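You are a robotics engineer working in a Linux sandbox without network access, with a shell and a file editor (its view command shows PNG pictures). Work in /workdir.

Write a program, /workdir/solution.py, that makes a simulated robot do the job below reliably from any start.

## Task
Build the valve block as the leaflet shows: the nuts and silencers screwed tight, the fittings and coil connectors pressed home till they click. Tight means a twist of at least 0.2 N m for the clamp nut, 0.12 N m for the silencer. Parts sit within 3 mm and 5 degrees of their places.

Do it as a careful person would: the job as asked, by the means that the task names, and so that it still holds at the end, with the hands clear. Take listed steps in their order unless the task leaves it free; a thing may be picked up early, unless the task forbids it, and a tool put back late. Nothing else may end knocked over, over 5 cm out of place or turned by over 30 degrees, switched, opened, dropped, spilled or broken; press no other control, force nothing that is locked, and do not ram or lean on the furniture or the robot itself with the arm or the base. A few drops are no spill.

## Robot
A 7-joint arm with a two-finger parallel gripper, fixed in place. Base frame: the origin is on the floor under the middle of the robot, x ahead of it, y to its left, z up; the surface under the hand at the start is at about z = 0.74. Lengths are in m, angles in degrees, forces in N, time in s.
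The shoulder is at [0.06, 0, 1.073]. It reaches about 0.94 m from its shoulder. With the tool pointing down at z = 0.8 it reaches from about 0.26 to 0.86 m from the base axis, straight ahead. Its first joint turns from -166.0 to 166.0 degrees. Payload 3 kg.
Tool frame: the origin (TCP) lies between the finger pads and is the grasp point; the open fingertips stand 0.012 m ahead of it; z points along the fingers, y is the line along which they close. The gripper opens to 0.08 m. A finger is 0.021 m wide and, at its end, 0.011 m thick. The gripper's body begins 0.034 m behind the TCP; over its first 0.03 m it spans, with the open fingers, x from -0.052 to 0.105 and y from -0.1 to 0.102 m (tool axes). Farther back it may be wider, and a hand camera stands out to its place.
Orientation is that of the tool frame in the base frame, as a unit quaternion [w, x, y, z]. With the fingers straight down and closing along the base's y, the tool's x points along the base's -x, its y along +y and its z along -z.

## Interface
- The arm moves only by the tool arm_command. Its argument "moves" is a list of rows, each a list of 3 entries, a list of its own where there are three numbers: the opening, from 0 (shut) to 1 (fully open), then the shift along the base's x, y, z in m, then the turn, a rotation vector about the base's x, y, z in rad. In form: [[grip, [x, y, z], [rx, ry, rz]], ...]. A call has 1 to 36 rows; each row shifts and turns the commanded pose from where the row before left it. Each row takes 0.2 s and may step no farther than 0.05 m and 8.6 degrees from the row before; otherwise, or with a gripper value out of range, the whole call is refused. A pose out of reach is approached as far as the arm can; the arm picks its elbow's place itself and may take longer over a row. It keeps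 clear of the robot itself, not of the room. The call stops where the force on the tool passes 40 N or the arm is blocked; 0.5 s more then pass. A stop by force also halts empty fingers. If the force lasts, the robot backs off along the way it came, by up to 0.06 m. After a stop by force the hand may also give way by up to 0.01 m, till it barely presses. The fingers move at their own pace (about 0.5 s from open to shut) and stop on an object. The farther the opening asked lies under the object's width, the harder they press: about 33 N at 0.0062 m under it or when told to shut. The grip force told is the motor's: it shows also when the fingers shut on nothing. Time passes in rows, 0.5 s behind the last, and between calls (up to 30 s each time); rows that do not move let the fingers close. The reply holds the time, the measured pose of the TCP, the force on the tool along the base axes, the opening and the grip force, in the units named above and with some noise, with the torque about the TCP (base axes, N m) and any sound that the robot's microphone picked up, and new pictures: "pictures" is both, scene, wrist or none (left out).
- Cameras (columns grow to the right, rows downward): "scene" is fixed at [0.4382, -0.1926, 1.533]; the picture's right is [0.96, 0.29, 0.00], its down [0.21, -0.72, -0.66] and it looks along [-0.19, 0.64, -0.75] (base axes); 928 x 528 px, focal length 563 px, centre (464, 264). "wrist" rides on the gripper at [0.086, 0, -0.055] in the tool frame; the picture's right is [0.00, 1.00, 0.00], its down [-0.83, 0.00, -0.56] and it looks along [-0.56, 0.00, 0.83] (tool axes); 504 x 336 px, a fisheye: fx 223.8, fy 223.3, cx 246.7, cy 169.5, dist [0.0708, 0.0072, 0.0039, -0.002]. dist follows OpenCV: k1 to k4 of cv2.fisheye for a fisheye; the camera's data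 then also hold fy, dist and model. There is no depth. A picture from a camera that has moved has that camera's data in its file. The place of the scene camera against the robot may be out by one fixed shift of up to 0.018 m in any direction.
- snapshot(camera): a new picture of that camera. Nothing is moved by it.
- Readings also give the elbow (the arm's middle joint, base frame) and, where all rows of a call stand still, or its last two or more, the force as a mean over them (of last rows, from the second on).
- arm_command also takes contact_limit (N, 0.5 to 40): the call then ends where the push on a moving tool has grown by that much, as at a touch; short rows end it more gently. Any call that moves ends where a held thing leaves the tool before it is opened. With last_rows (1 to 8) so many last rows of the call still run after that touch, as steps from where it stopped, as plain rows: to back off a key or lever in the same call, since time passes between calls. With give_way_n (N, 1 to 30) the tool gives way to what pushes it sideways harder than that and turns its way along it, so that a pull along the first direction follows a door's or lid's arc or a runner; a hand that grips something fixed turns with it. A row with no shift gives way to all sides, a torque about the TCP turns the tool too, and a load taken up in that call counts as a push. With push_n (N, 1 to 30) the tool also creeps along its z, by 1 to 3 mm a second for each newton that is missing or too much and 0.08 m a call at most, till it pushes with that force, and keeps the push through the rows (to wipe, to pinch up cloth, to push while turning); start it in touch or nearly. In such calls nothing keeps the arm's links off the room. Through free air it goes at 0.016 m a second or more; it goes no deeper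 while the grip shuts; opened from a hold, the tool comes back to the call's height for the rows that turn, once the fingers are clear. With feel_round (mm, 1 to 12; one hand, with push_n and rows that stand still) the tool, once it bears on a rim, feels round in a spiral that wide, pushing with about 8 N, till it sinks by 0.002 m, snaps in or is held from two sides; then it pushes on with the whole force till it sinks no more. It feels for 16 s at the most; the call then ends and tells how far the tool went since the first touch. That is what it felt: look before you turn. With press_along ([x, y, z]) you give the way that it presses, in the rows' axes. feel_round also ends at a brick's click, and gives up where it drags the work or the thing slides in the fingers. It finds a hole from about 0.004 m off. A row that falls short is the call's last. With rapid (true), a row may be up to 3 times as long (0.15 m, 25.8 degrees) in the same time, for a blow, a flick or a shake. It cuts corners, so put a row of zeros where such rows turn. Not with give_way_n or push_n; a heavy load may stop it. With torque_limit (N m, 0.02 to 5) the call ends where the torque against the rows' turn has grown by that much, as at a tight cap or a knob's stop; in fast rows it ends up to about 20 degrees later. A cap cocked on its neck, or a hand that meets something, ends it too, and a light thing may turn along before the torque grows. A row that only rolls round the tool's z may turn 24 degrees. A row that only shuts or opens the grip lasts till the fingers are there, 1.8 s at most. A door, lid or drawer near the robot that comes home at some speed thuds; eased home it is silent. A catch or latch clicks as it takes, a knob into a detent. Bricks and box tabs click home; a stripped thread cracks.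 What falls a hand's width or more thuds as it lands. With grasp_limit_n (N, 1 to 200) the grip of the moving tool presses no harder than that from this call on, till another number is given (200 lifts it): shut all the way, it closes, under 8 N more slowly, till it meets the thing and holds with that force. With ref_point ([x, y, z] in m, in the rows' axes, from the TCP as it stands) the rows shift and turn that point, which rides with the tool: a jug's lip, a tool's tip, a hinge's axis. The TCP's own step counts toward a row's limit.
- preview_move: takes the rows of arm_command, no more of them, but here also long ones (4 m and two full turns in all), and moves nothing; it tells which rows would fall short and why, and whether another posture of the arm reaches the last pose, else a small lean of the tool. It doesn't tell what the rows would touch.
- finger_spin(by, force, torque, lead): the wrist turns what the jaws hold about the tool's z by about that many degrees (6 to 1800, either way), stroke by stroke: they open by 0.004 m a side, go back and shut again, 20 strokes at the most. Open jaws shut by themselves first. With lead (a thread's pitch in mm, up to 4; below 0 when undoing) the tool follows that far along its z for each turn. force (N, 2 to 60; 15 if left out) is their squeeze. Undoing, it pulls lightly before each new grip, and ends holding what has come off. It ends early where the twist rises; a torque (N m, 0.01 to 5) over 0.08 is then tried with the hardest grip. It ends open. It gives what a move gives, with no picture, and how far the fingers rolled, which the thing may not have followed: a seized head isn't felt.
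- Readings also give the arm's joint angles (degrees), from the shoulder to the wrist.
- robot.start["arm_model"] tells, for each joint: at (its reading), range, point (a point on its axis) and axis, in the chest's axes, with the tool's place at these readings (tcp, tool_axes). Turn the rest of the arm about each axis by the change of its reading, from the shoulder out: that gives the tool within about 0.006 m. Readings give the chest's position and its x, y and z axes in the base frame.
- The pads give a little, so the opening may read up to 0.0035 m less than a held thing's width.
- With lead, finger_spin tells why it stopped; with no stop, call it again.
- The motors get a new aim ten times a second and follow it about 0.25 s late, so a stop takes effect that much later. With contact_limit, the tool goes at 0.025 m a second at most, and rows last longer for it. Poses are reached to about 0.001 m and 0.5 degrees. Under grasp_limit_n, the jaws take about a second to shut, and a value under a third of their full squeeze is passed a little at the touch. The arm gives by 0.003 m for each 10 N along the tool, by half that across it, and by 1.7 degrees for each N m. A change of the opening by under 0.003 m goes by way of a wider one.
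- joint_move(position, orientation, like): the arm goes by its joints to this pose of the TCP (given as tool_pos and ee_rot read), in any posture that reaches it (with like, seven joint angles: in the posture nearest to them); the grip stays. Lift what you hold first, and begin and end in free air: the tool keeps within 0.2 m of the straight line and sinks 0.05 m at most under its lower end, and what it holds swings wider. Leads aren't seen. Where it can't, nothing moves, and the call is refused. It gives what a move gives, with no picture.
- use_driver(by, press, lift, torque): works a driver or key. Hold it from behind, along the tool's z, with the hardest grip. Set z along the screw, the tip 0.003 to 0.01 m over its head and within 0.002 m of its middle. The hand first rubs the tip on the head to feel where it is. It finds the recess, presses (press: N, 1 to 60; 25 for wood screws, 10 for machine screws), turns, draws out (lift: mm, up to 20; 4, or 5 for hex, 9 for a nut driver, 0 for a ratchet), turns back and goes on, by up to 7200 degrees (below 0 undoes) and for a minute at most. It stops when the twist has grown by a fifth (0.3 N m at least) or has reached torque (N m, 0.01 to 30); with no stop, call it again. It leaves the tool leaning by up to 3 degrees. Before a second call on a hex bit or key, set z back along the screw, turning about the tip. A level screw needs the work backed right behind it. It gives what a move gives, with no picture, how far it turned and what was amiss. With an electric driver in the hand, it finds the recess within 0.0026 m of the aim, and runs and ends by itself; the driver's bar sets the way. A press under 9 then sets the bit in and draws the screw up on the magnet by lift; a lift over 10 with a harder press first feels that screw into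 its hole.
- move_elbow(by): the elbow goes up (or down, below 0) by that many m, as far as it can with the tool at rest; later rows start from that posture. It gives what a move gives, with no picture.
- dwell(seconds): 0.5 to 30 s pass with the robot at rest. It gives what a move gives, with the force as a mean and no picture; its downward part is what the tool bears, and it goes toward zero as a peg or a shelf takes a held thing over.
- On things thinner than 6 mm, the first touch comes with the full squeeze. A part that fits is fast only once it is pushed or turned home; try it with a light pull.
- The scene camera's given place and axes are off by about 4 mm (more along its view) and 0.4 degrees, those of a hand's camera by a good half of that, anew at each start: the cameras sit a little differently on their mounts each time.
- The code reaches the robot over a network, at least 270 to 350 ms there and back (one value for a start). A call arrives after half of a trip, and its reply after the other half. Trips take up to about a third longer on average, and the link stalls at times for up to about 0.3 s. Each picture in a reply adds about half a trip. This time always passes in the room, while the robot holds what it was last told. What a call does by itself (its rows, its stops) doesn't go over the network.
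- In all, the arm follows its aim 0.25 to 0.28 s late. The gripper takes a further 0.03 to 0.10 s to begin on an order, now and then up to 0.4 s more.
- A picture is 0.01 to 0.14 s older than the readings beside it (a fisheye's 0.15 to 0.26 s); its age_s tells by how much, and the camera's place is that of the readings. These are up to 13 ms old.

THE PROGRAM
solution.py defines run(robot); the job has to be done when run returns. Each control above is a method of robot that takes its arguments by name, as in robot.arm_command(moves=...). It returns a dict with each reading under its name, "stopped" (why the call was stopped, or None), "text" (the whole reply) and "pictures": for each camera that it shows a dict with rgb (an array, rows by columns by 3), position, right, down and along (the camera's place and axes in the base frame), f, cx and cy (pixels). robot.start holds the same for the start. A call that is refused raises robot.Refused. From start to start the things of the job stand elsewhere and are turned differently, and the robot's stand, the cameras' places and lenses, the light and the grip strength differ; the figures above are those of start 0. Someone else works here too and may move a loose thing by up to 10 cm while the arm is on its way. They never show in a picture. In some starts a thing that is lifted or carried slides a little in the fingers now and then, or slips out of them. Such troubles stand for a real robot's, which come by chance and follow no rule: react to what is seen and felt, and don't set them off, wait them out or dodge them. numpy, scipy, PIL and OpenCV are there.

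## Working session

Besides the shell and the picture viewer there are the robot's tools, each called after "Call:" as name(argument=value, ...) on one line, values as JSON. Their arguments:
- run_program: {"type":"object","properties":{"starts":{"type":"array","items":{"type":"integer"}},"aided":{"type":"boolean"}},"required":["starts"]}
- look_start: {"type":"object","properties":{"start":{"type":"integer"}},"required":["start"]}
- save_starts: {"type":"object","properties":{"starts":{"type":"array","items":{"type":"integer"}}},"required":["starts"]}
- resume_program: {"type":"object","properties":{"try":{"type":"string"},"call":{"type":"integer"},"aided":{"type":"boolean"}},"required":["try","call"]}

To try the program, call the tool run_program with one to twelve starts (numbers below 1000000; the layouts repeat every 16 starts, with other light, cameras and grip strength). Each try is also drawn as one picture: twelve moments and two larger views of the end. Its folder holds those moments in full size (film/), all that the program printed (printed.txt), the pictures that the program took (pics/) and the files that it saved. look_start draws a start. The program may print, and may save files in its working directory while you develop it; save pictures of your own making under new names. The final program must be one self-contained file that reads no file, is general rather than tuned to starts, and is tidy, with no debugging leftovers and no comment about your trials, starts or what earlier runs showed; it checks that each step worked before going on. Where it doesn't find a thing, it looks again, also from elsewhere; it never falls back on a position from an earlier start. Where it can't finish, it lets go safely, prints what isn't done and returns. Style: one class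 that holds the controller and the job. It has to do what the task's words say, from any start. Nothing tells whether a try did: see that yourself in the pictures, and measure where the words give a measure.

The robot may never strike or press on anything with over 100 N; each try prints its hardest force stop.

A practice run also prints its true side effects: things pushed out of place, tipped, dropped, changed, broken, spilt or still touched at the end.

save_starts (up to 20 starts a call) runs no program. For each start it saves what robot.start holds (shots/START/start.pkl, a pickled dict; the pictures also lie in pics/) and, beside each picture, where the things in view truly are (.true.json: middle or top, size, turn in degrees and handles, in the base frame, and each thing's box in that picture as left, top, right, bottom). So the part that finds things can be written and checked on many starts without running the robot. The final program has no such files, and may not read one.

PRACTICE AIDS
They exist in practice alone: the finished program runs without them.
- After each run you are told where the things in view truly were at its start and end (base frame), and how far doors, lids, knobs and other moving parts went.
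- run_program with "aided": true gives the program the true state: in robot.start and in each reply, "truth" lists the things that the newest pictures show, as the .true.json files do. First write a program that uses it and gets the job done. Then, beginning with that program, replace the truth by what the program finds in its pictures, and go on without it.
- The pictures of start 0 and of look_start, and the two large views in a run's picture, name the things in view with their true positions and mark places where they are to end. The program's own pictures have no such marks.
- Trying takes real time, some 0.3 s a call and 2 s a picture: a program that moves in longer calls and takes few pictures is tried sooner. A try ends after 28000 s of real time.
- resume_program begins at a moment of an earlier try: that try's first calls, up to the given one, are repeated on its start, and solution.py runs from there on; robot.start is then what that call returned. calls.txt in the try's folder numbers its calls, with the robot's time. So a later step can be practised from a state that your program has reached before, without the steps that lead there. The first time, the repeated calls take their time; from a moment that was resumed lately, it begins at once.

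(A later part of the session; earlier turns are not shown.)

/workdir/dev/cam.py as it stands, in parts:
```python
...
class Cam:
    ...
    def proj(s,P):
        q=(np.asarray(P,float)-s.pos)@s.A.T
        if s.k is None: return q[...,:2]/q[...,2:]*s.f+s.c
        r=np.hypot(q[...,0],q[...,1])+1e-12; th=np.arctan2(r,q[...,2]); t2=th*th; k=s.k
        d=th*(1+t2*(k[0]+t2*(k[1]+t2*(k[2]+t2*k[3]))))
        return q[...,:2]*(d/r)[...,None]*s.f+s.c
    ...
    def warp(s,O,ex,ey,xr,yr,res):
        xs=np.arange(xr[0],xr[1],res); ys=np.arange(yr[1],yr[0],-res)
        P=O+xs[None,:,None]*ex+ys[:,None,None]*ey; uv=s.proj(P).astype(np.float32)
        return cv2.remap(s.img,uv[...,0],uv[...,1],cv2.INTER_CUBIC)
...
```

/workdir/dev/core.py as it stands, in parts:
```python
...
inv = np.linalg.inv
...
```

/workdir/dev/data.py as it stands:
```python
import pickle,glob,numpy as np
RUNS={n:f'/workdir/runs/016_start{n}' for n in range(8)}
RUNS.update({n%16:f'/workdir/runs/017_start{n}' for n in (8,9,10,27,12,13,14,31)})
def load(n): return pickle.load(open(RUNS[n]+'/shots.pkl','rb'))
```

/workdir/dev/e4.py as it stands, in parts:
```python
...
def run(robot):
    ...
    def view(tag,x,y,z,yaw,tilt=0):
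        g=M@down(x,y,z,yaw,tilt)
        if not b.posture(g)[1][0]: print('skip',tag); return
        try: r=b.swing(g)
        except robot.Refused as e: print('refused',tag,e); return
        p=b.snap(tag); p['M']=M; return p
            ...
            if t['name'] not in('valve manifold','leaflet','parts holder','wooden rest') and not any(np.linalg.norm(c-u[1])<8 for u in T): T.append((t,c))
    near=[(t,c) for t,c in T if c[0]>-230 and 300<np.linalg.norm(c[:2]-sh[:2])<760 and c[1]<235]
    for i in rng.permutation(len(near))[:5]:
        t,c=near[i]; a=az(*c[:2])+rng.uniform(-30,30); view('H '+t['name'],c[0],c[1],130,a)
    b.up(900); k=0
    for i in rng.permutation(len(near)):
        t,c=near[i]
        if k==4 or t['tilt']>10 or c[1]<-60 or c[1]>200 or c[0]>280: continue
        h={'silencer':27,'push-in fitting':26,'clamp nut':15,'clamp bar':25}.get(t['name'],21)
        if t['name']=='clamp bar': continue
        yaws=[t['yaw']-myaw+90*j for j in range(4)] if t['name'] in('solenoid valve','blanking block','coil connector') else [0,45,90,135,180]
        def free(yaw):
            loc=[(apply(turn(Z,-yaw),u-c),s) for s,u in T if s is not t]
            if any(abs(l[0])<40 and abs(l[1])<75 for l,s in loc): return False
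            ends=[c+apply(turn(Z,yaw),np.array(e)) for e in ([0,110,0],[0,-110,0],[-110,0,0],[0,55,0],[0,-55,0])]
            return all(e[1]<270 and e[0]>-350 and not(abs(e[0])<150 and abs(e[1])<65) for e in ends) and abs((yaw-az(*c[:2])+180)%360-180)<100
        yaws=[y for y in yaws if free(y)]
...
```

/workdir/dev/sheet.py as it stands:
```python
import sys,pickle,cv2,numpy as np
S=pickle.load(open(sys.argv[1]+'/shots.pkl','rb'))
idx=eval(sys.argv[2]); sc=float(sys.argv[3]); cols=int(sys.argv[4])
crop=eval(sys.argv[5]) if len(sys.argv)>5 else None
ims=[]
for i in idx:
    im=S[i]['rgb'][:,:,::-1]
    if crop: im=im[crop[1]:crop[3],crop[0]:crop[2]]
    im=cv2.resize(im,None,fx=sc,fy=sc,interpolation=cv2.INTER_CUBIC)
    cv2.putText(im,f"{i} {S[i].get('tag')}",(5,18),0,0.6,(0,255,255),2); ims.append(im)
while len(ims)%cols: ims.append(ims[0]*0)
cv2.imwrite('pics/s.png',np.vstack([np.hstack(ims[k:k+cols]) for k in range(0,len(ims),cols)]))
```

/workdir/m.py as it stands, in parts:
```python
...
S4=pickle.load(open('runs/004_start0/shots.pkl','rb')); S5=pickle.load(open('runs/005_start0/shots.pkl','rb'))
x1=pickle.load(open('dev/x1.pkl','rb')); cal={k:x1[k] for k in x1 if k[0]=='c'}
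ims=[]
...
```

View /workdir/pics/s.png

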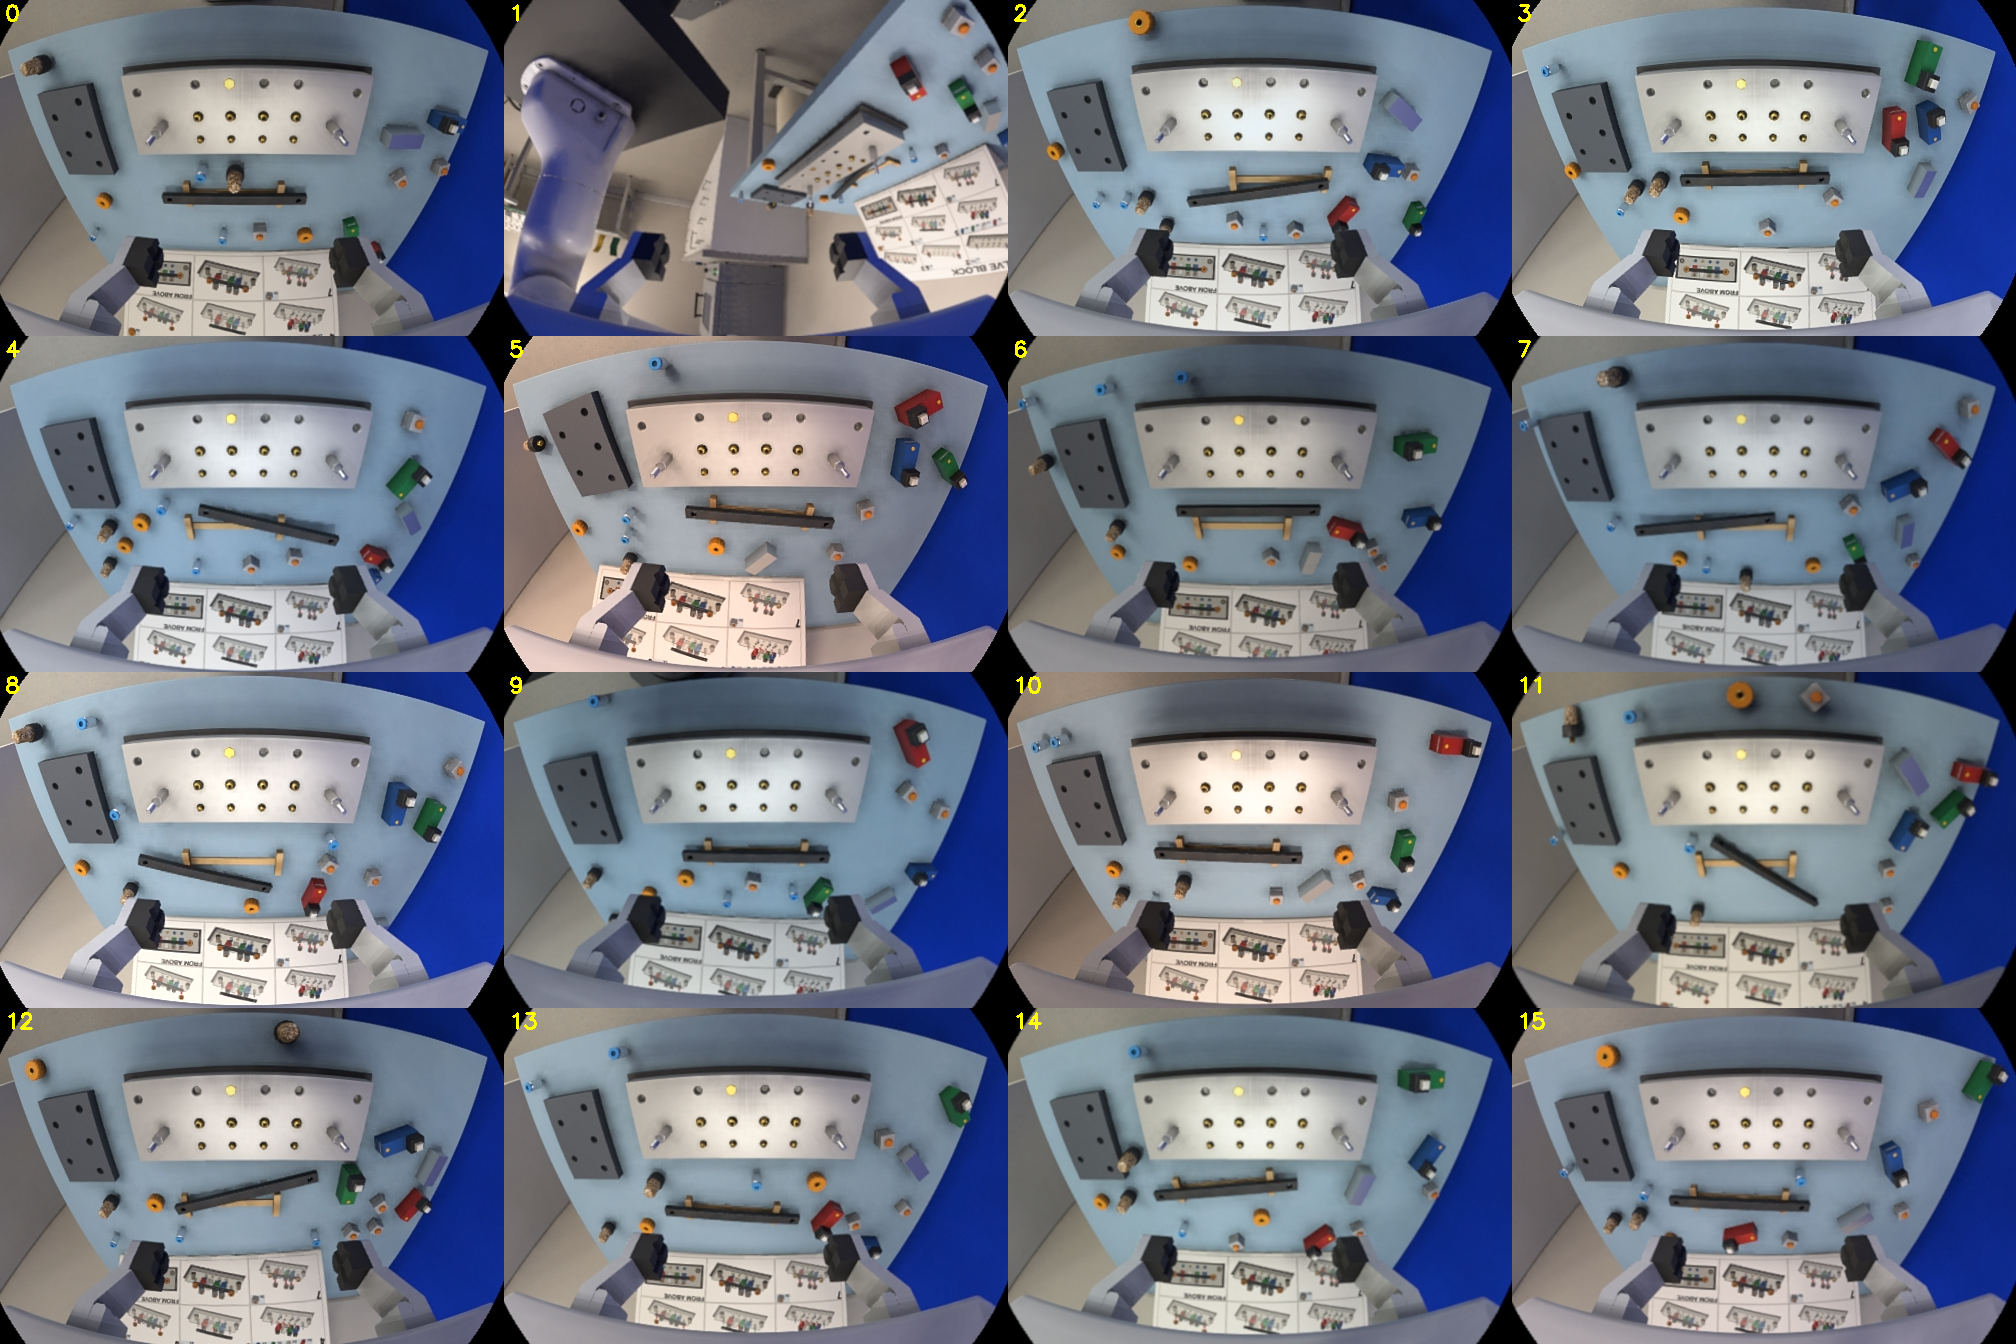

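```bash
cd /workdir; python3 - <<'E'
import sys; sys.path.insert(0,'dev')
from data import *; import cv2; from cam import *
ims=[]
for n in range(16):
    S=load(n); s=[x for x in S if x['tag']=='A5'][0]; M=s['M']
    T=[t for x in S for t in x['truth'] if t['name']=='leaflet']
    t=T[0]; c=np.linalg.inv(M)@np.r_[np.array(t['centre'])*1000,1]; print(n,c[:3].round(),t['size'],t['yaw'],t['tilt'],t['foot_top_z'])
    best=None
    s=[x for x in S if x['tag']=='A5'][0]
    cam=Cam(s); ex=M[:3,0]; ey=M[:3,1]*np.cos(np.radians(53))+np.array([0,0,1])*np.sin(np.radians(53))
    im=cam.warp(np.array(t['centre']),ex,ey,(-0.23,0.23),(-0.2,0.08),0.00095)[:,:,::-1].copy()
    cv2.putText(im,str(n),(5,20),0,0.7,(0,255,255),2); ims.append(im)
cv2.imwrite('pics/s.png',np.vstack([np.hstack(ims[k:k+4]) for k in range(0,16,4)]))
E
```

```text
0 [ 35. 383. 133.] [0.42, 0.193, 0.265] -44.0 0 [0.74, 1.005]Traceback (most recent call last):
  File "<stdin>", line 7, in <module>
IndexError: list index out of range
```

View /workdir/pics/s.png

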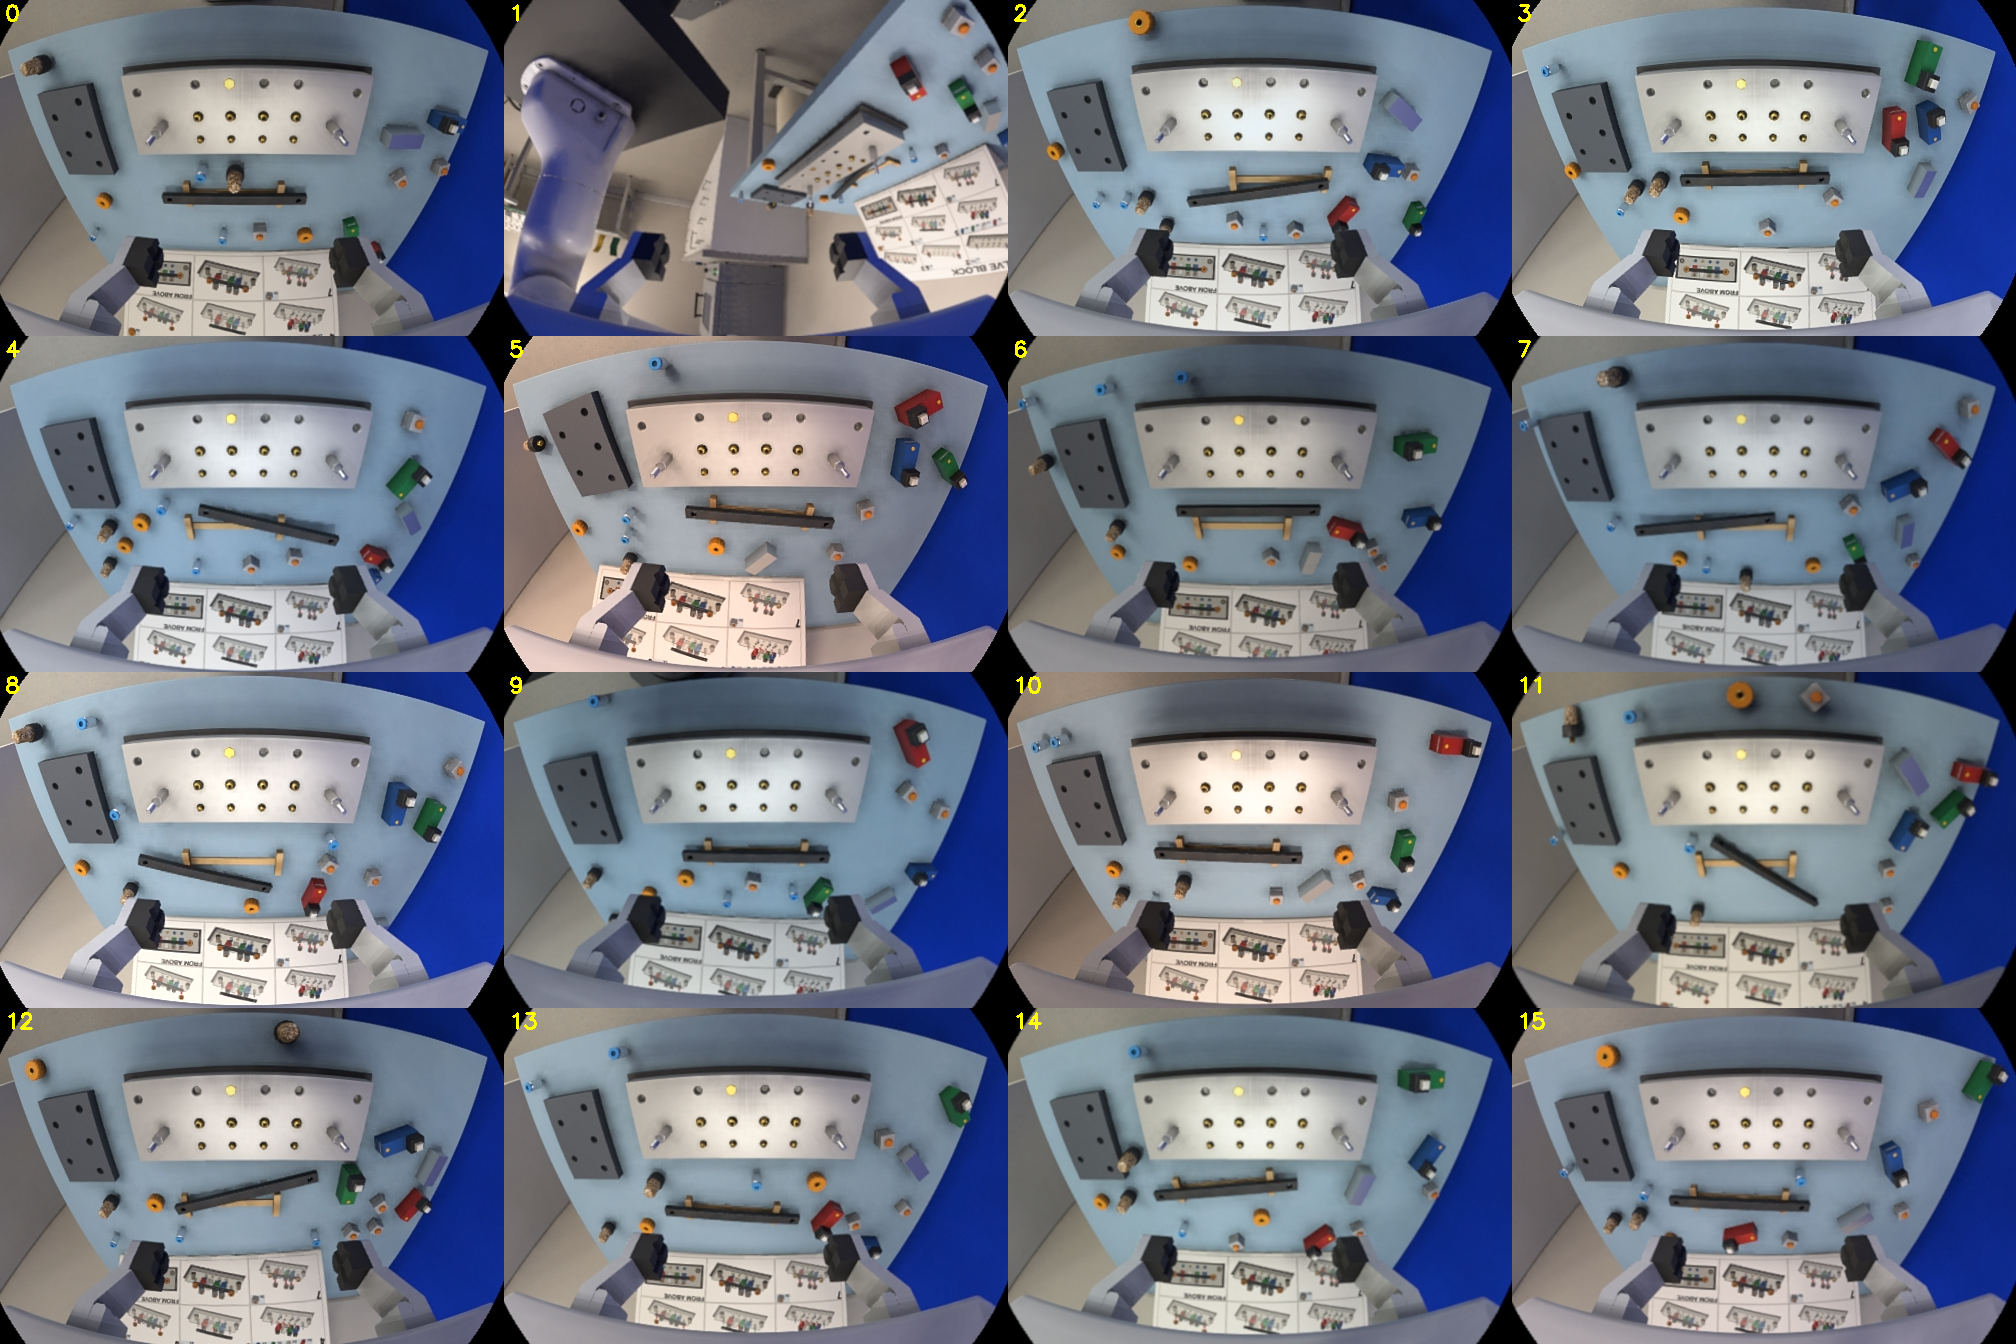

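```bash
cd /workdir; python3 - <<'E'
import sys; sys.path.insert(0,'dev')
from data import *; import cv2; from cam import *
ims=[]
for n in range(16):
    S=load(n); s=[x for x in S if x['tag']=='A5'][0]; M=s['M']
    T=[t for x in S for t in x['truth'] if t['name']=='leaflet']
    if T: t=T[0]; c=np.linalg.inv(M)@np.r_[np.array(t['centre'])*1000,1]; print(n,c[:3].round(),t['size'],t['yaw'],t['tilt'],t['foot_top_z'])
    s=[x for x in S if x['tag']=='A5'][0]
    cam=Cam(s); ex=M[:3,0]; ey=M[:3,1]*np.cos(np.radians(53))+np.array([0,0,1])*np.sin(np.radians(53))
    im=cam.warp((M@[0,280,0,1])[:3]/1000,ex,ey,(-0.10,0.30),(-0.03,0.2),0.0008)[:,:,::-1].copy()
    cv2.putText(im,str(n),(5,20),0,0.7,(0,255,255),2); ims.append(im)
cv2.imwrite('pics/s.png',np.vstack([np.hstack(ims[k:k+4]) for k in range(0,16,4)]))
E
```

```text
0 [ 35. 383. 133.] [0.42, 0.193, 0.265] -44.0 0 [0.74, 1.005]
2 [ -0. 373. 133.] [0.42, 0.193, 0.265] -45.0 0 [0.74, 1.005]
5 [109. 354. 133.] [0.42, 0.193, 0.265] -48.0 0 [0.74, 1.005]
7 [ -3. 380. 133.] [0.42, 0.193, 0.265] -47.0 0 [0.74, 1.005]
8 [ 12. 375. 133.] [0.42, 0.193, 0.265] -45.0 0 [0.74, 1.005]
9 [ 25. 373. 133.] [0.42, 0.193, 0.265] -94.0 0 [0.74, 1.005]
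12 [ 60. 375. 133.] [0.42, 0.193, 0.265] -41.0 0 [0.74, 1.005]
14 [-14. 373. 133.] [0.42, 0.193, 0.265] -46.0 0 [0.74, 1.005]
15 [ 14. 379. 133.] [0.42, 0.193, 0.265] -45.0 0 [0.74, 1.005]
```

View /workdir/pics/s.png

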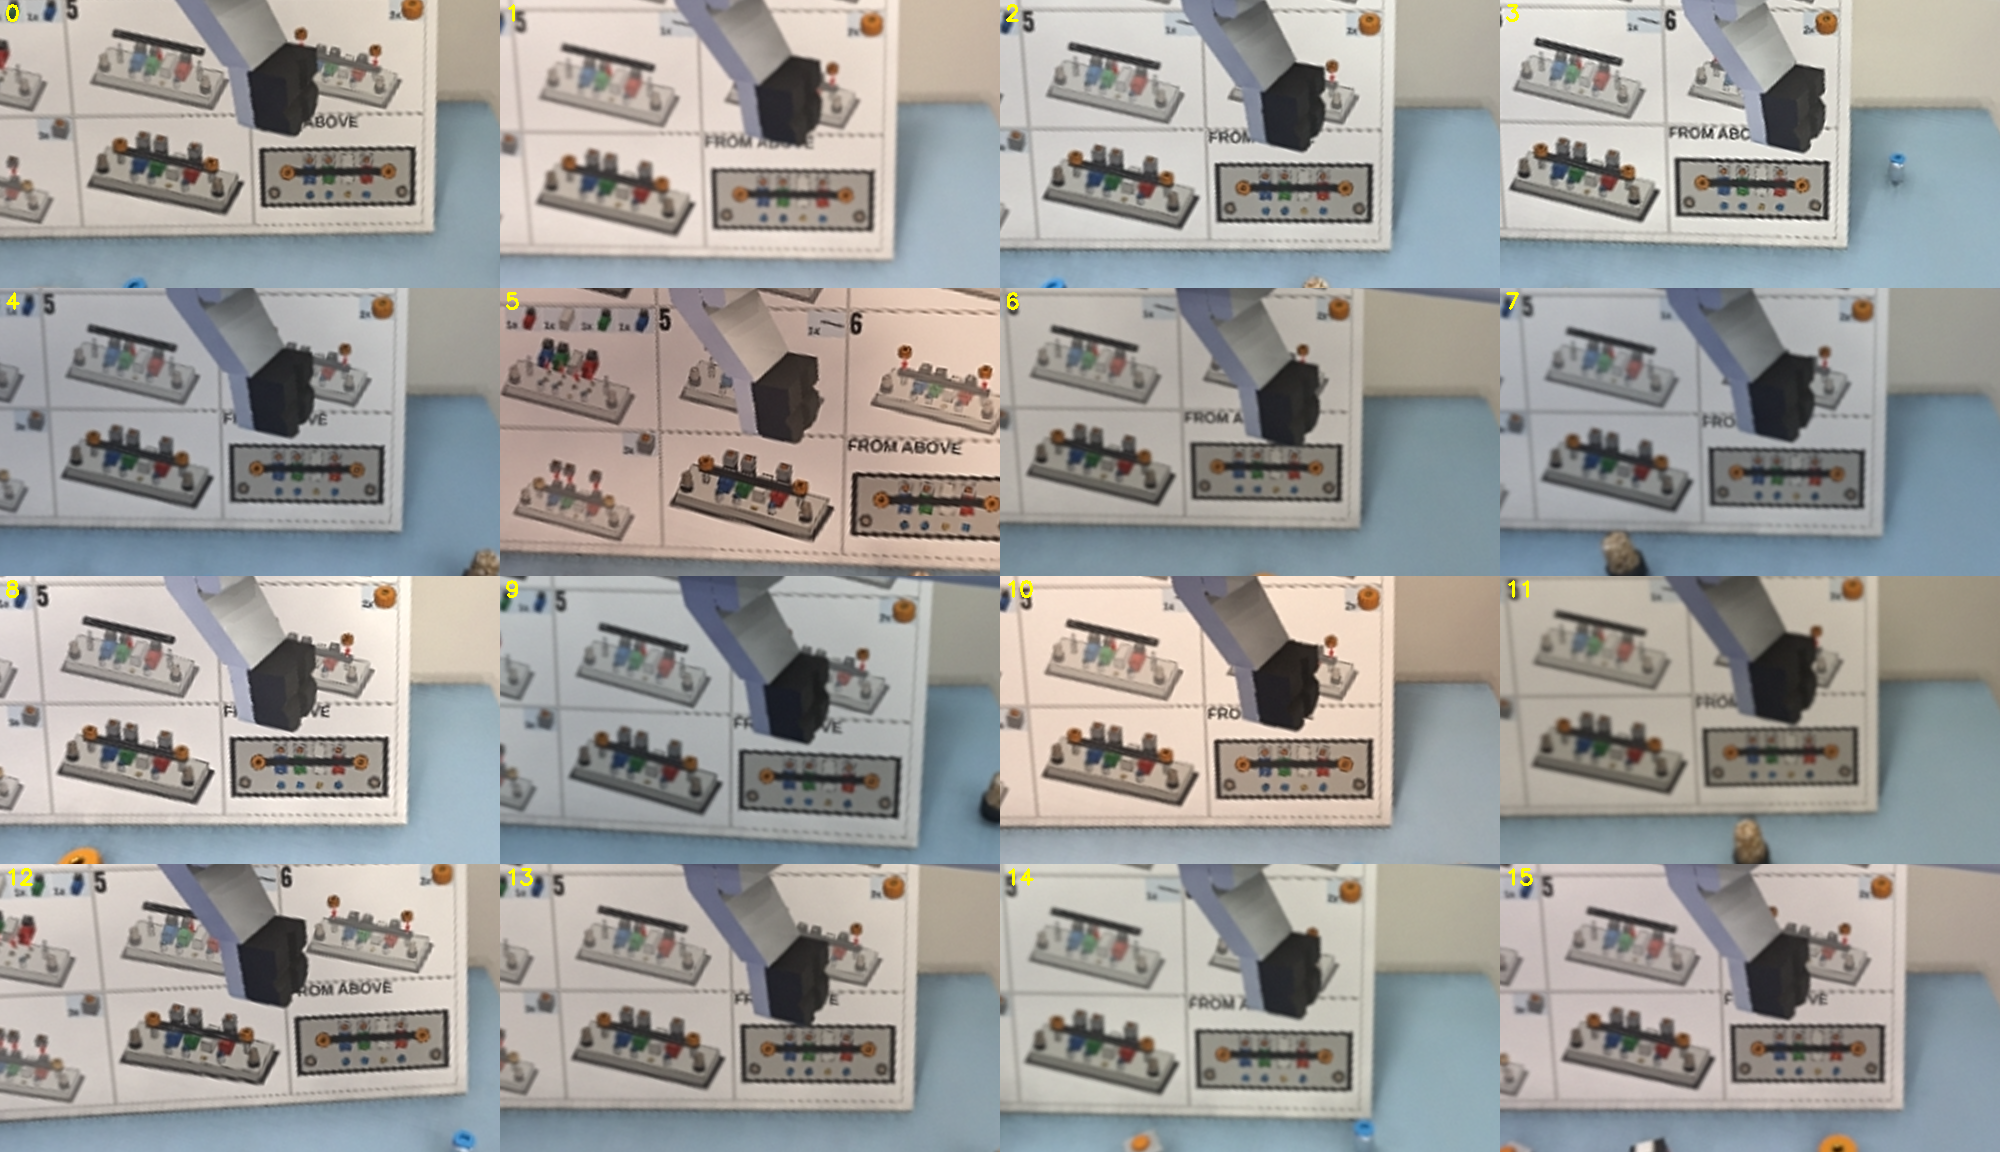

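```bash
cd /workdir; python3 - <<'E'
import sys; sys.path.insert(0,'dev')
from data import *; import cv2; from cam import *
ims=[]
for n in range(16):
    S=load(n); M=S[0]['M']; print(n,(np.linalg.inv(M)@S[1]['tool'])[:3,3].round(), S[1]['tool'][:3,0].round(2))
    a=cv2.resize(S[0]['rgb'],(296,168),interpolation=cv2.INTER_AREA); b=cv2.resize(S[1]['rgb'],(252,168),interpolation=cv2.INTER_AREA)
    im=np.hstack([a,b])[:,:,::-1].copy()
    cv2.putText(im,str(n),(5,20),0,0.7,(0,255,255),2); ims.append(im)
ims+=[ims[0]*0]*2
cv2.imwrite('pics/s.png',np.vstack([np.hstack(ims[k:k+3]) for k in range(0,18,3)]))
E
```

```text
0 [-59. -84. 303.] [-1.  0.  0.]
1 [-260. -297.  357.] [-1.  0.  0.]
2 [-177.  -29.  351.] [-1.  0.  0.]
3 [-274. -248.  290.] [-1.  0.  0.]
4 [ 203. -143.  343.] [-1.  0.  0.]
5 [-94. -36. 252.] [-1.  0.  0.]
6 [ -46. -153.  283.] [-1.  0.  0.]
7 [ 50.  33. 354.] [-1.  0.  0.]
8 [-280. -132.  256.] [-1.  0.  0.]
9 [-143. -102.  341.] [-1.  0.  0.]
10 [-15. -37. 273.] [-1.  0.  0.]
11 [-230. -313.  250.] [-1.  0.  0.]
12 [284.  21. 271.] [-1.  0.  0.]
13 [148.  19. 291.] [-1.  0.  0.]
14 [ 291. -230.  348.] [-1.  0.  0.]
15 [ 345. -157.  329.] [-1.  0.  0.]
```

View /workdir/pics/s.png

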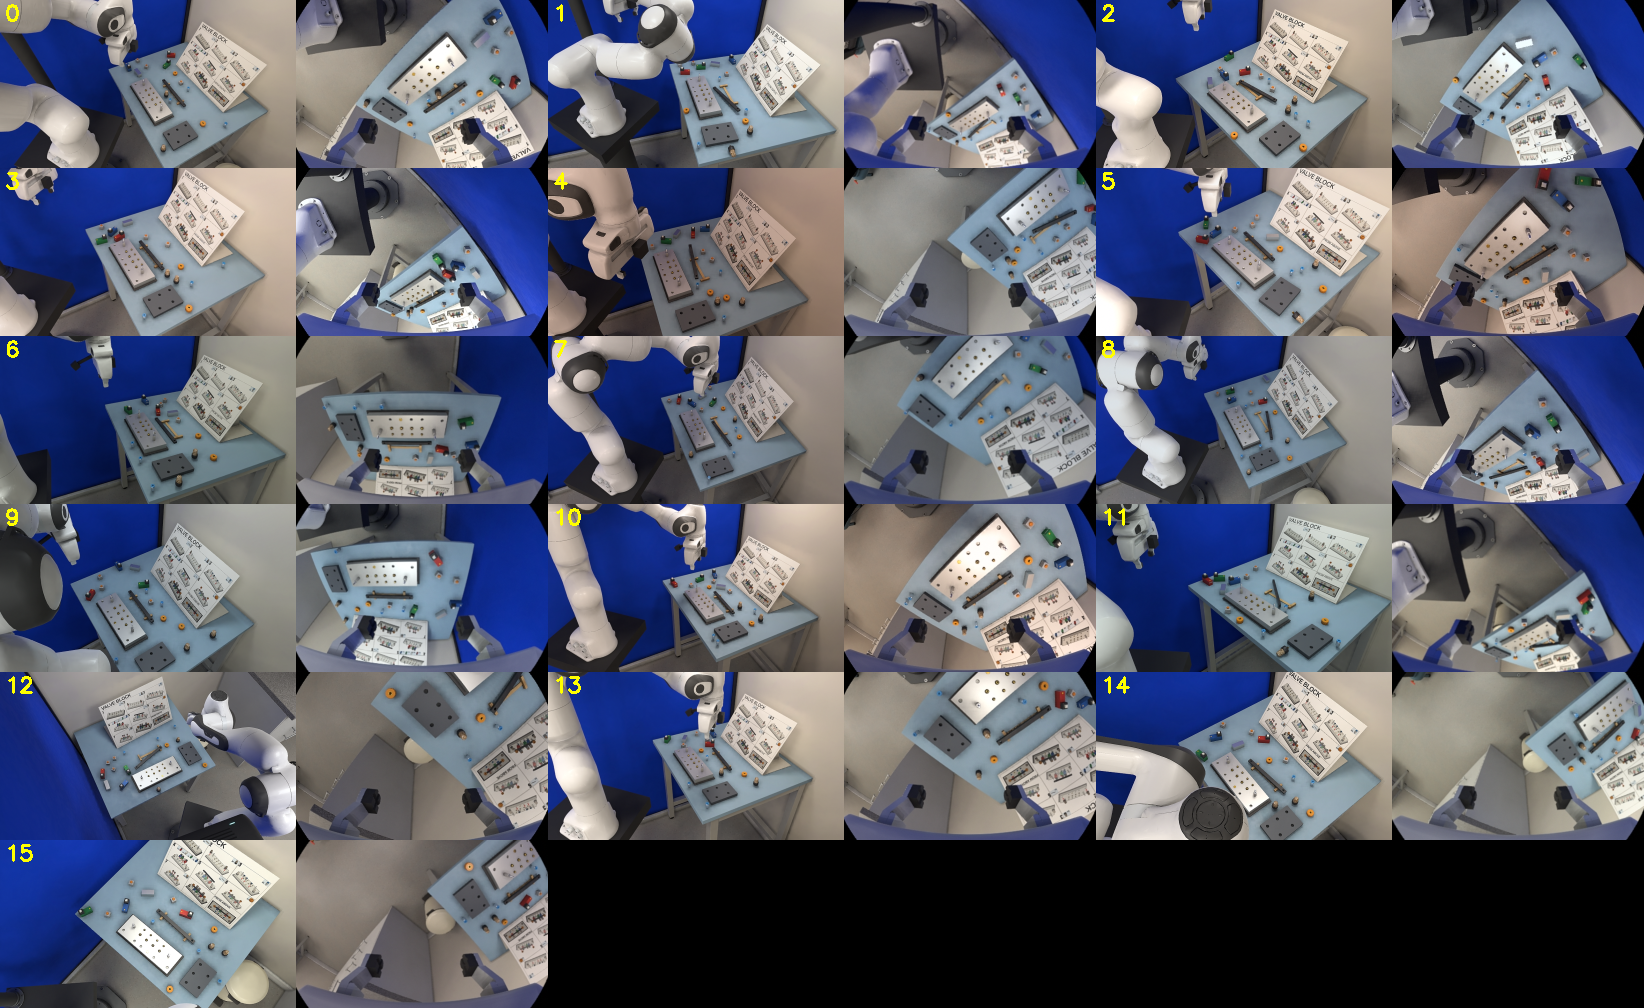

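```bash
cd /workdir; python3 - <<'E'
import sys; sys.path.insert(0,'dev')
from data import *; import cv2; from cam import *
print({k:round(float(v),2) for k,v in pickle.load(open('dev/x1.pkl','rb')).items()})
ims=[]
def crop(s,c,r=0.04,size=200,txt=''):
    cam=Cam(s); uv=cam.proj(c); d=np.linalg.norm(cam.pos-c); h=r/d*230; sc=size/(2*h); lo=uv-h
    im=cv2.warpAffine(s['rgb'][:,:,::-1].copy(),np.array([[sc,0,-lo[0]*sc],[0,sc,-lo[1]*sc]]),(size,size),flags=cv2.INTER_CUBIC)
    cv2.putText(im,txt,(3,14),0,0.45,(0,255,255),1); return im
cnt={}
for n in range(16):
    S=load(n)
    for s in S:
        if s['tag'].startswith('H '):
            nm=s['tag'][2:]; T=[t for t in s['truth'] if t['name']==nm]
            if not T or cnt.get(nm,0)>=3 or nm=='clamp bar': continue
            t=min(T,key=lambda t:np.linalg.norm(np.array(t['centre'][:2])*1000-s['tool'][:2,3])); cnt[nm]=cnt.get(nm,0)+1
            ims.append((nm,crop(s,np.array(t['centre']),0.04 if t['size'][1]>.05 else 0.028,txt=f"{n}")))
ims=[i for _,i in sorted(ims,key=lambda a:a[0])]
for n in range(16):
    S=load(n); seen=[]
    for s in S:
        if s['tag'][0]=='B':
            for t in s['truth']:
                if t['tilt']>20 and t['name']!='clamp bar' and t['centre'][2]>0.7 and not any(np.allclose(t['centre'],c,atol=.005) for c in seen):
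                    seen.append(t['centre']); c=np.array(t['centre'])
                    b=min([x for x in S if x['tag'][0]=='B'],key=lambda x:np.linalg.norm(Cam(x).pos+[0,0,0]-c)+10*(t not in x['truth']))
                    ims.append(crop(b,c,0.04,txt=f"{n} t{t['tilt']} z{t['centre'][2]}"))
print(len(ims))
while len(ims)%9: ims.append(ims[0]*0)
cv2.imwrite('pics/s.png',np.vstack([np.hstack(ims[k:k+9]) for k in range(0,len(ims),9)]))
E
```

```text
{'X': 265.04, 'Y': 356.91, 'Z': 0.0, 'yaw': -45.03, 'H': 31.38, 'hb': 7.56, 'L': 276.0, 'W': 100.02, 'oy': -0.03, 'rs': 4.93, 'xs': 121.34, 'ys': -29.32, 'xt': 96.03, 'yt': 9.96, 'rh': 6.44, 'hh': 26.33, 'rt': 2.93, 'top': 79.69, 'pitch': 36.02, 'rp': 6.33, 'hp': 0.72, 'yf': -34.07, 'rf': 5.15, 'r1': 6.03, 'r2': 4.7, 'y1': 2.0, 'y2': 29.99, 'q1': 3.0, 'q2': 2.5, 'h1': 7.0, 'h2': 7.0, 'c0': 0.75, 'c1': -2.06, 'c2': 5.48, 'c3': -0.13, 'c4': 0.1, 'c5': -0.01}
53
```

View /workdir/pics/s.png

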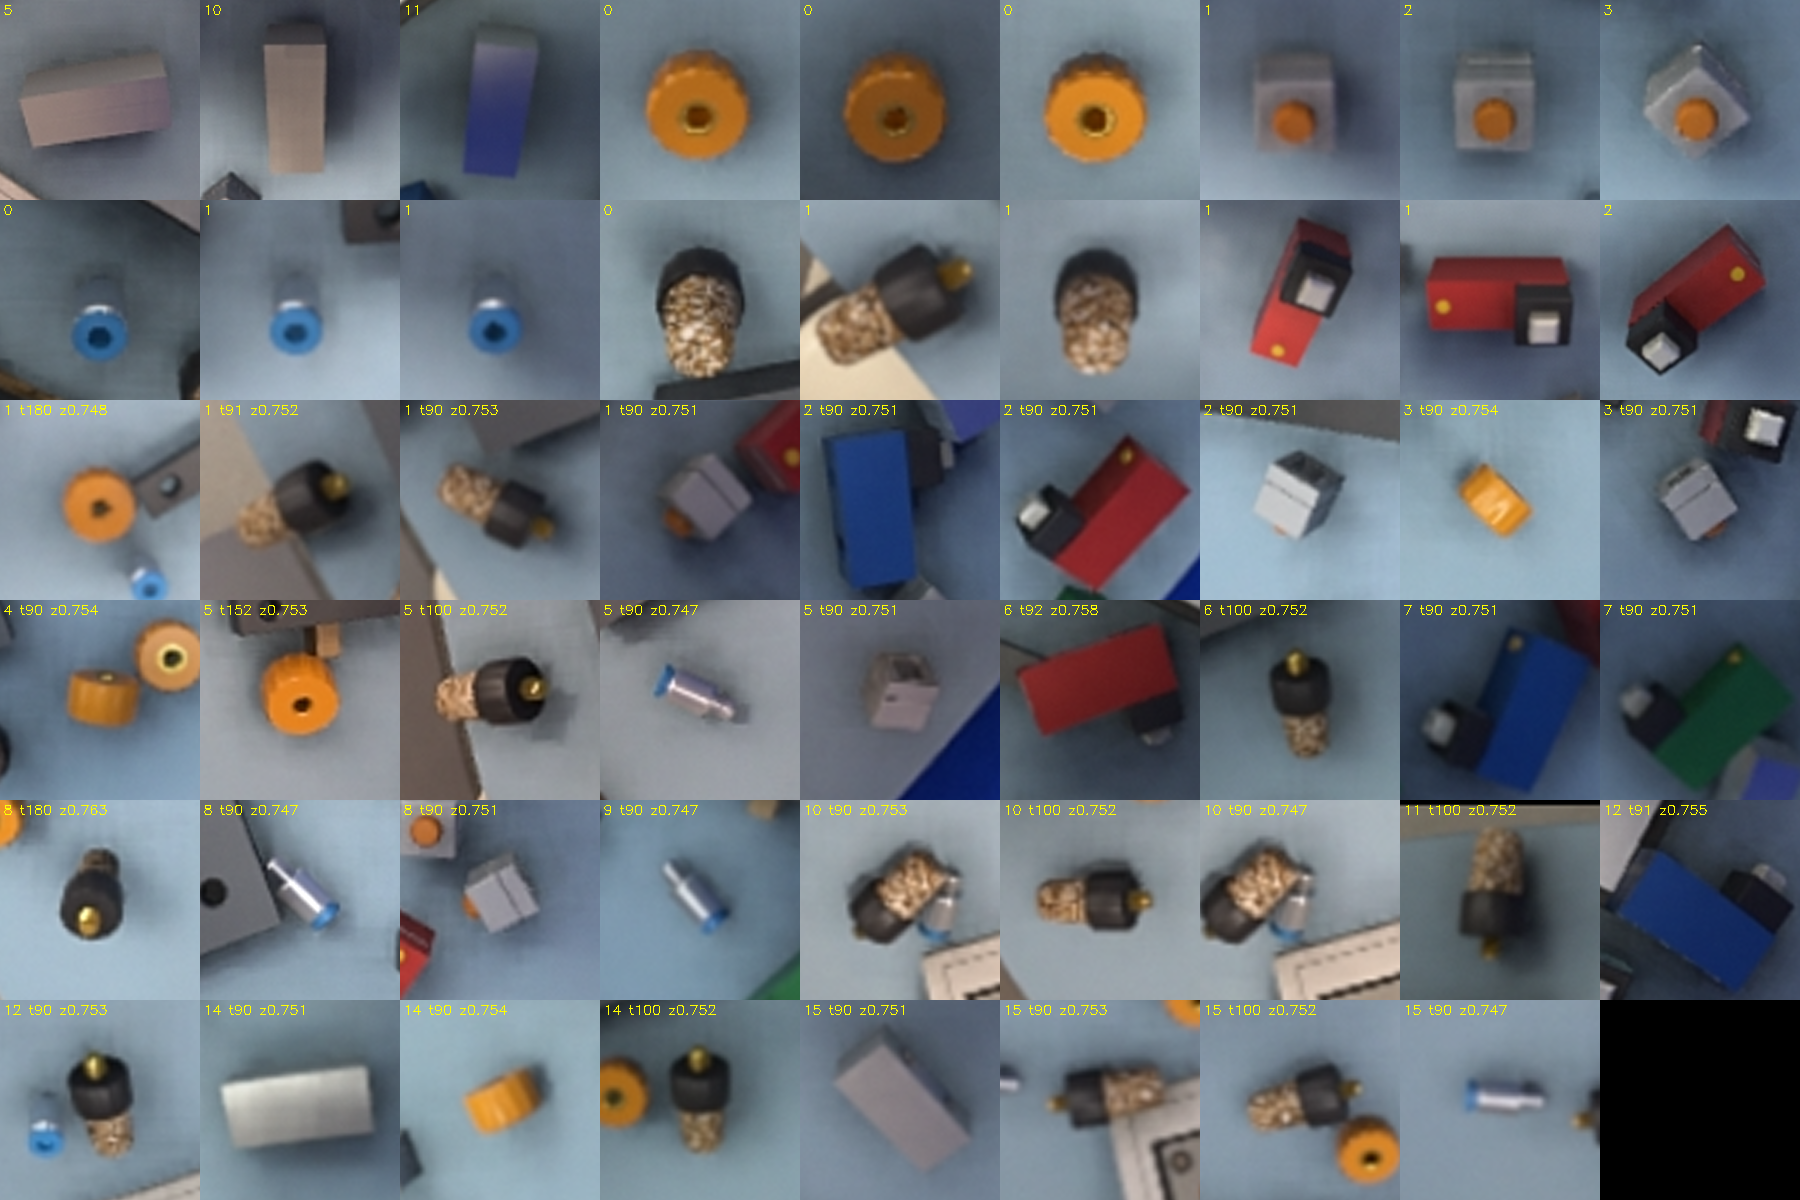

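```bash
mkdir -p /workdir/src; cd /workdir; cat > src/a_geometry.py <<'E'
"""Builds the valve block: silencers, fittings, valves, clamp bar, nuts, coil connectors.

Lengths are in mm and angles in degrees. Poses are 4 x 4 matrices in the base frame, lowered
so that the table top is z = 0. Things are modelled as sets of convex solids; the same models
serve to find them in the pictures and to keep the hand clear of them.
"""
from functools import lru_cache
from itertools import product
from types import SimpleNamespace as Record

import cv2
import numpy as np
from scipy.spatial import ConvexHull
from scipy.spatial.transform import Rotation

TABLE_HEIGHT = 740.0
X, Y, Z = np.eye(3)
inv = np.linalg.inv


# Poses

def motion(steps):
    """Poses from rows of a shift and a rotation vector."""
    steps = np.asarray(steps, float)
    poses = np.tile(np.eye(4), steps.shape[:-1] + (1, 1))
    turns = Rotation.from_rotvec(steps[..., 3:].reshape(-1, 3), degrees=True).as_matrix()
    poses[..., :3, :3] = turns.reshape(steps.shape[:-1] + (3, 3))
    poses[..., :3, 3] = steps[..., :3]
    return poses


def shift(x=0.0, y=0.0, z=0.0):
    return motion(np.stack(np.broadcast_arrays(x, y, z, 0, 0, 0), -1))


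def turn(axis, degrees):
    return motion(np.multiply.outer(degrees, np.r_[0, 0, 0, axis]))


def apply(poses, points):
    """Points moved by a pose, or by each of several poses."""
    moved = points @ np.swapaxes(poses[..., :3, :3], -1, -2)
    return moved + (poses[..., None, :3, 3] if np.ndim(points) > 1 else poses[..., :3, 3])


def spin(start, goal):
    """Rotation vector from one orientation to another, in base axes."""
    change = goal[..., :3, :3] @ np.swapaxes(start[..., :3, :3], -1, -2)
    return Rotation.from_matrix(change).as_rotvec(degrees=True)


def length(vectors):
    return np.linalg.norm(vectors, axis=-1)


def unit(vectors):
    return vectors / (length(vectors)[..., None] + 1e-9)


def down(x, y, z, yaw, tilt=0.0):
    """Tool pose with the fingers down; the camera is behind the yaw, and rises with the tilt."""
    return shift(x, y, z) @ turn(Z, yaw) @ turn(Y, 180 + np.asarray(tilt))


# Solids and shapes

def solid(colour, corners):
    """Convex solid with its bounding planes, triangles, and edges with the faces that meet there."""
    corners = np.array(corners, float)
    hull = ConvexHull(corners)
    face, side = np.nonzero(hull.neighbors > np.arange(len(hull.simplices))[:, None])
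    meeting = hull.equations[np.c_[face, hull.neighbors[face, side]], :3]
    ends = corners[hull.simplices[face[:, None], (side[:, None] + [1, 2]) % 3]]
    bent = (meeting[:, 0] * meeting[:, 1]).sum(1) < 0.9999
    return Record(colour=colour, corners=corners, edges=ends[bent], meeting=meeting[bent],
                  planes=np.unique(hull.equations.round(5), axis=0).astype(np.float32),
                  triangles=corners[hull.simplices], normals=hull.equations[:, :3])


def box(colour, width, depth, low, high, x=0.0, y=0.0):
    spans = (x - width / 2, x + width / 2), (y - depth / 2, y + depth / 2), (low, high)
    return solid(colour, list(product(*spans)))


def rod(colour, radius, low, high, x=0.0, y=0.0, sides=16, top=None):
    angles = np.arange(sides) * 2 * np.pi / sides
    ring = np.c_[np.cos(angles), np.sin(angles), np.zeros(sides)]
    return solid(colour, np.r_[ring * radius + [x, y, low], ring * (top or radius) + [x, y, high]])


def entry(body, eye, rays):
    """How far from the eye each ray enters a solid; infinite where it misses."""
    slope = rays @ body.planes[:, :3].T
    reach = -(eye @ body.planes[:, :3].T + body.planes[:, 3]) / np.where(slope == 0, 1e-9, slope)
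    near = np.where(slope < 0, reach, 0).max(-1)
    return np.where(near < np.where(slope >= 0, reach, np.inf).min(-1), near, np.inf)


def in_sight(solids, points, eye):
    """Which points no solid hides from the eye."""
    rays = (points - eye).astype(np.float32)
    distance = length(rays)
    rays, eye = rays / distance[..., None], eye.astype(np.float32)
    return np.all([entry(body, eye, rays) > distance - 0.4 for body in solids], 0)


def edge_points(solids, step):
    """Points along the edges, with their directions, adjoining faces and shares of length."""
    edges = np.concatenate([body.edges for body in solids])
    ways = edges[:, 1] - edges[:, 0]
    counts = np.ceil(length(ways) / step).astype(int)
    index = np.repeat(np.arange(len(edges)), counts)
    along = np.concatenate([(np.arange(count) + 0.5) / count for count in counts])
    return Record(points=edges[index, 0] + along[:, None] * ways[index], ways=unit(ways)[index],
                  meeting=np.concatenate([body.meeting for body in solids])[index],
                  size=(length(ways) / counts)[index])


def edges_in_sight(solids, edges, eye):
    """Which edge points show: sharp edges in front, and the outline of round faces."""
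    facing = ((eye - edges.points)[..., None, :] * edges.meeting).sum(-1) > 0
    smooth = (edges.meeting[:, 0] * edges.meeting[:, 1]).sum(1) > 0.8
    shown = np.where(smooth, facing[..., 0] != facing[..., 1], facing.any(-1))
    return shown & in_sight(solids, edges.points, eye)


def face_points(solids, count, power=1.0):
    """Points strewn over the faces; a power under one favours the small solids."""
    chance = np.random.default_rng(0)
    areas = [length(np.cross(*(body.triangles[:, 1:] - body.triangles[:, :1]).swapaxes(0, 1))) / 2
             for body in solids]
    shares = np.array([area.sum() for area in areas]) ** power
    columns = []
    for body, area, share in zip(solids, areas, shares / shares.sum()):
        number = int(np.ceil(count * share))
        picked = np.searchsorted(area.cumsum(), (np.arange(number) + 0.5) / number * area.sum())
        points = np.einsum('nk,nkd->nd', chance.dirichlet([1, 1, 1], number), body.triangles[picked])
        columns.append((points, body.normals[picked], np.full(number, area.sum() / number),
                        np.full(number, list(COLOURS).index(body.colour))))
    points, normals, size, colour = map(np.concatenate, zip(*columns))
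    return Record(points=points, normals=normals, size=size, colour=colour)
E
cat > src/c_vision0.py <<'E'


def project(view, points):
    """Pixels of points given in the camera's frame."""
    across, ahead = points[..., :2], points[..., 2]
    if view.lens is None:
        scale = 1 / np.maximum(ahead, 1)
    else:
        radius = np.hypot(across[..., 0], across[..., 1]) + 1e-6
        angle = np.arctan2(radius, ahead)
        scale = angle * np.polyval(view.lens, np.minimum(angle, 1.4) ** 2) / radius
    return across * scale[..., None] * view.focal + view.centre


@lru_cache
def pixel_rays(size, focal, centre, lens):
    """Direction of every pixel in the camera's frame."""
    flat = (np.stack(np.indices(size)[::-1], -1) - centre) / focal
    radius = length(flat) + 1e-9
    angle = np.arctan(radius) if lens is None else radius
    for _ in range(0 if lens is None else 8):
        angle = radius / np.polyval(lens, angle ** 2)
    return np.dstack([flat * (np.sin(angle) / radius)[..., None], np.cos(angle)]).astype(np.float32)


def make_view(picture, tool, opening):
    axes = np.transpose([picture['right'], picture['down'], picture['along']])
    pose = shift(*np.multiply(picture['position'], 1000) - TABLE_HEIGHT * Z)
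    pose[:3, :3] = Rotation.from_matrix(axes).as_matrix()
    lens = (*picture['dist'][::-1], 1.0) if 'dist' in picture else None
    focal, centre = (picture['f'], picture.get('fy', picture['f'])), (picture['cx'], picture['cy'])
    image = cv2.GaussianBlur(picture['rgb'].astype(np.float32), (0, 0), 0.6)
    rays = pixel_rays(image.shape[:2], focal, centre, lens)
    return Record(image=image, given=pose, pose=pose, tool=tool, opening=opening, rays=rays,
                  lens=lens and np.float32(lens), focal=np.float32(focal), centre=np.float32(centre))
E
cat > dev/lib.py <<'E'
import sys,pickle,glob,time; sys.path.insert(0,'/workdir/dev')
from data import *
def src(*names):
    g=globals()
    for n in names: exec(compile(open(f'/workdir/src/{n}.py').read(),f'/workdir/src/{n}.py','exec'),g)
    return g
def low(T):
    T=T.copy(); T[2,3]-=740; return T
def sheet(ims,cols,name='/workdir/pics/s.png'):
    ims=list(ims)
    while len(ims)%cols: ims.append(ims[0]*0)
    cv2.imwrite(name,np.vstack([np.hstack(ims[k:k+cols]) for k in range(0,len(ims),cols)]))
E
python3 dev/sheet.py runs/016_start0 "[9,10,12,13]" 1.9 2
```

```text
(no output)
```

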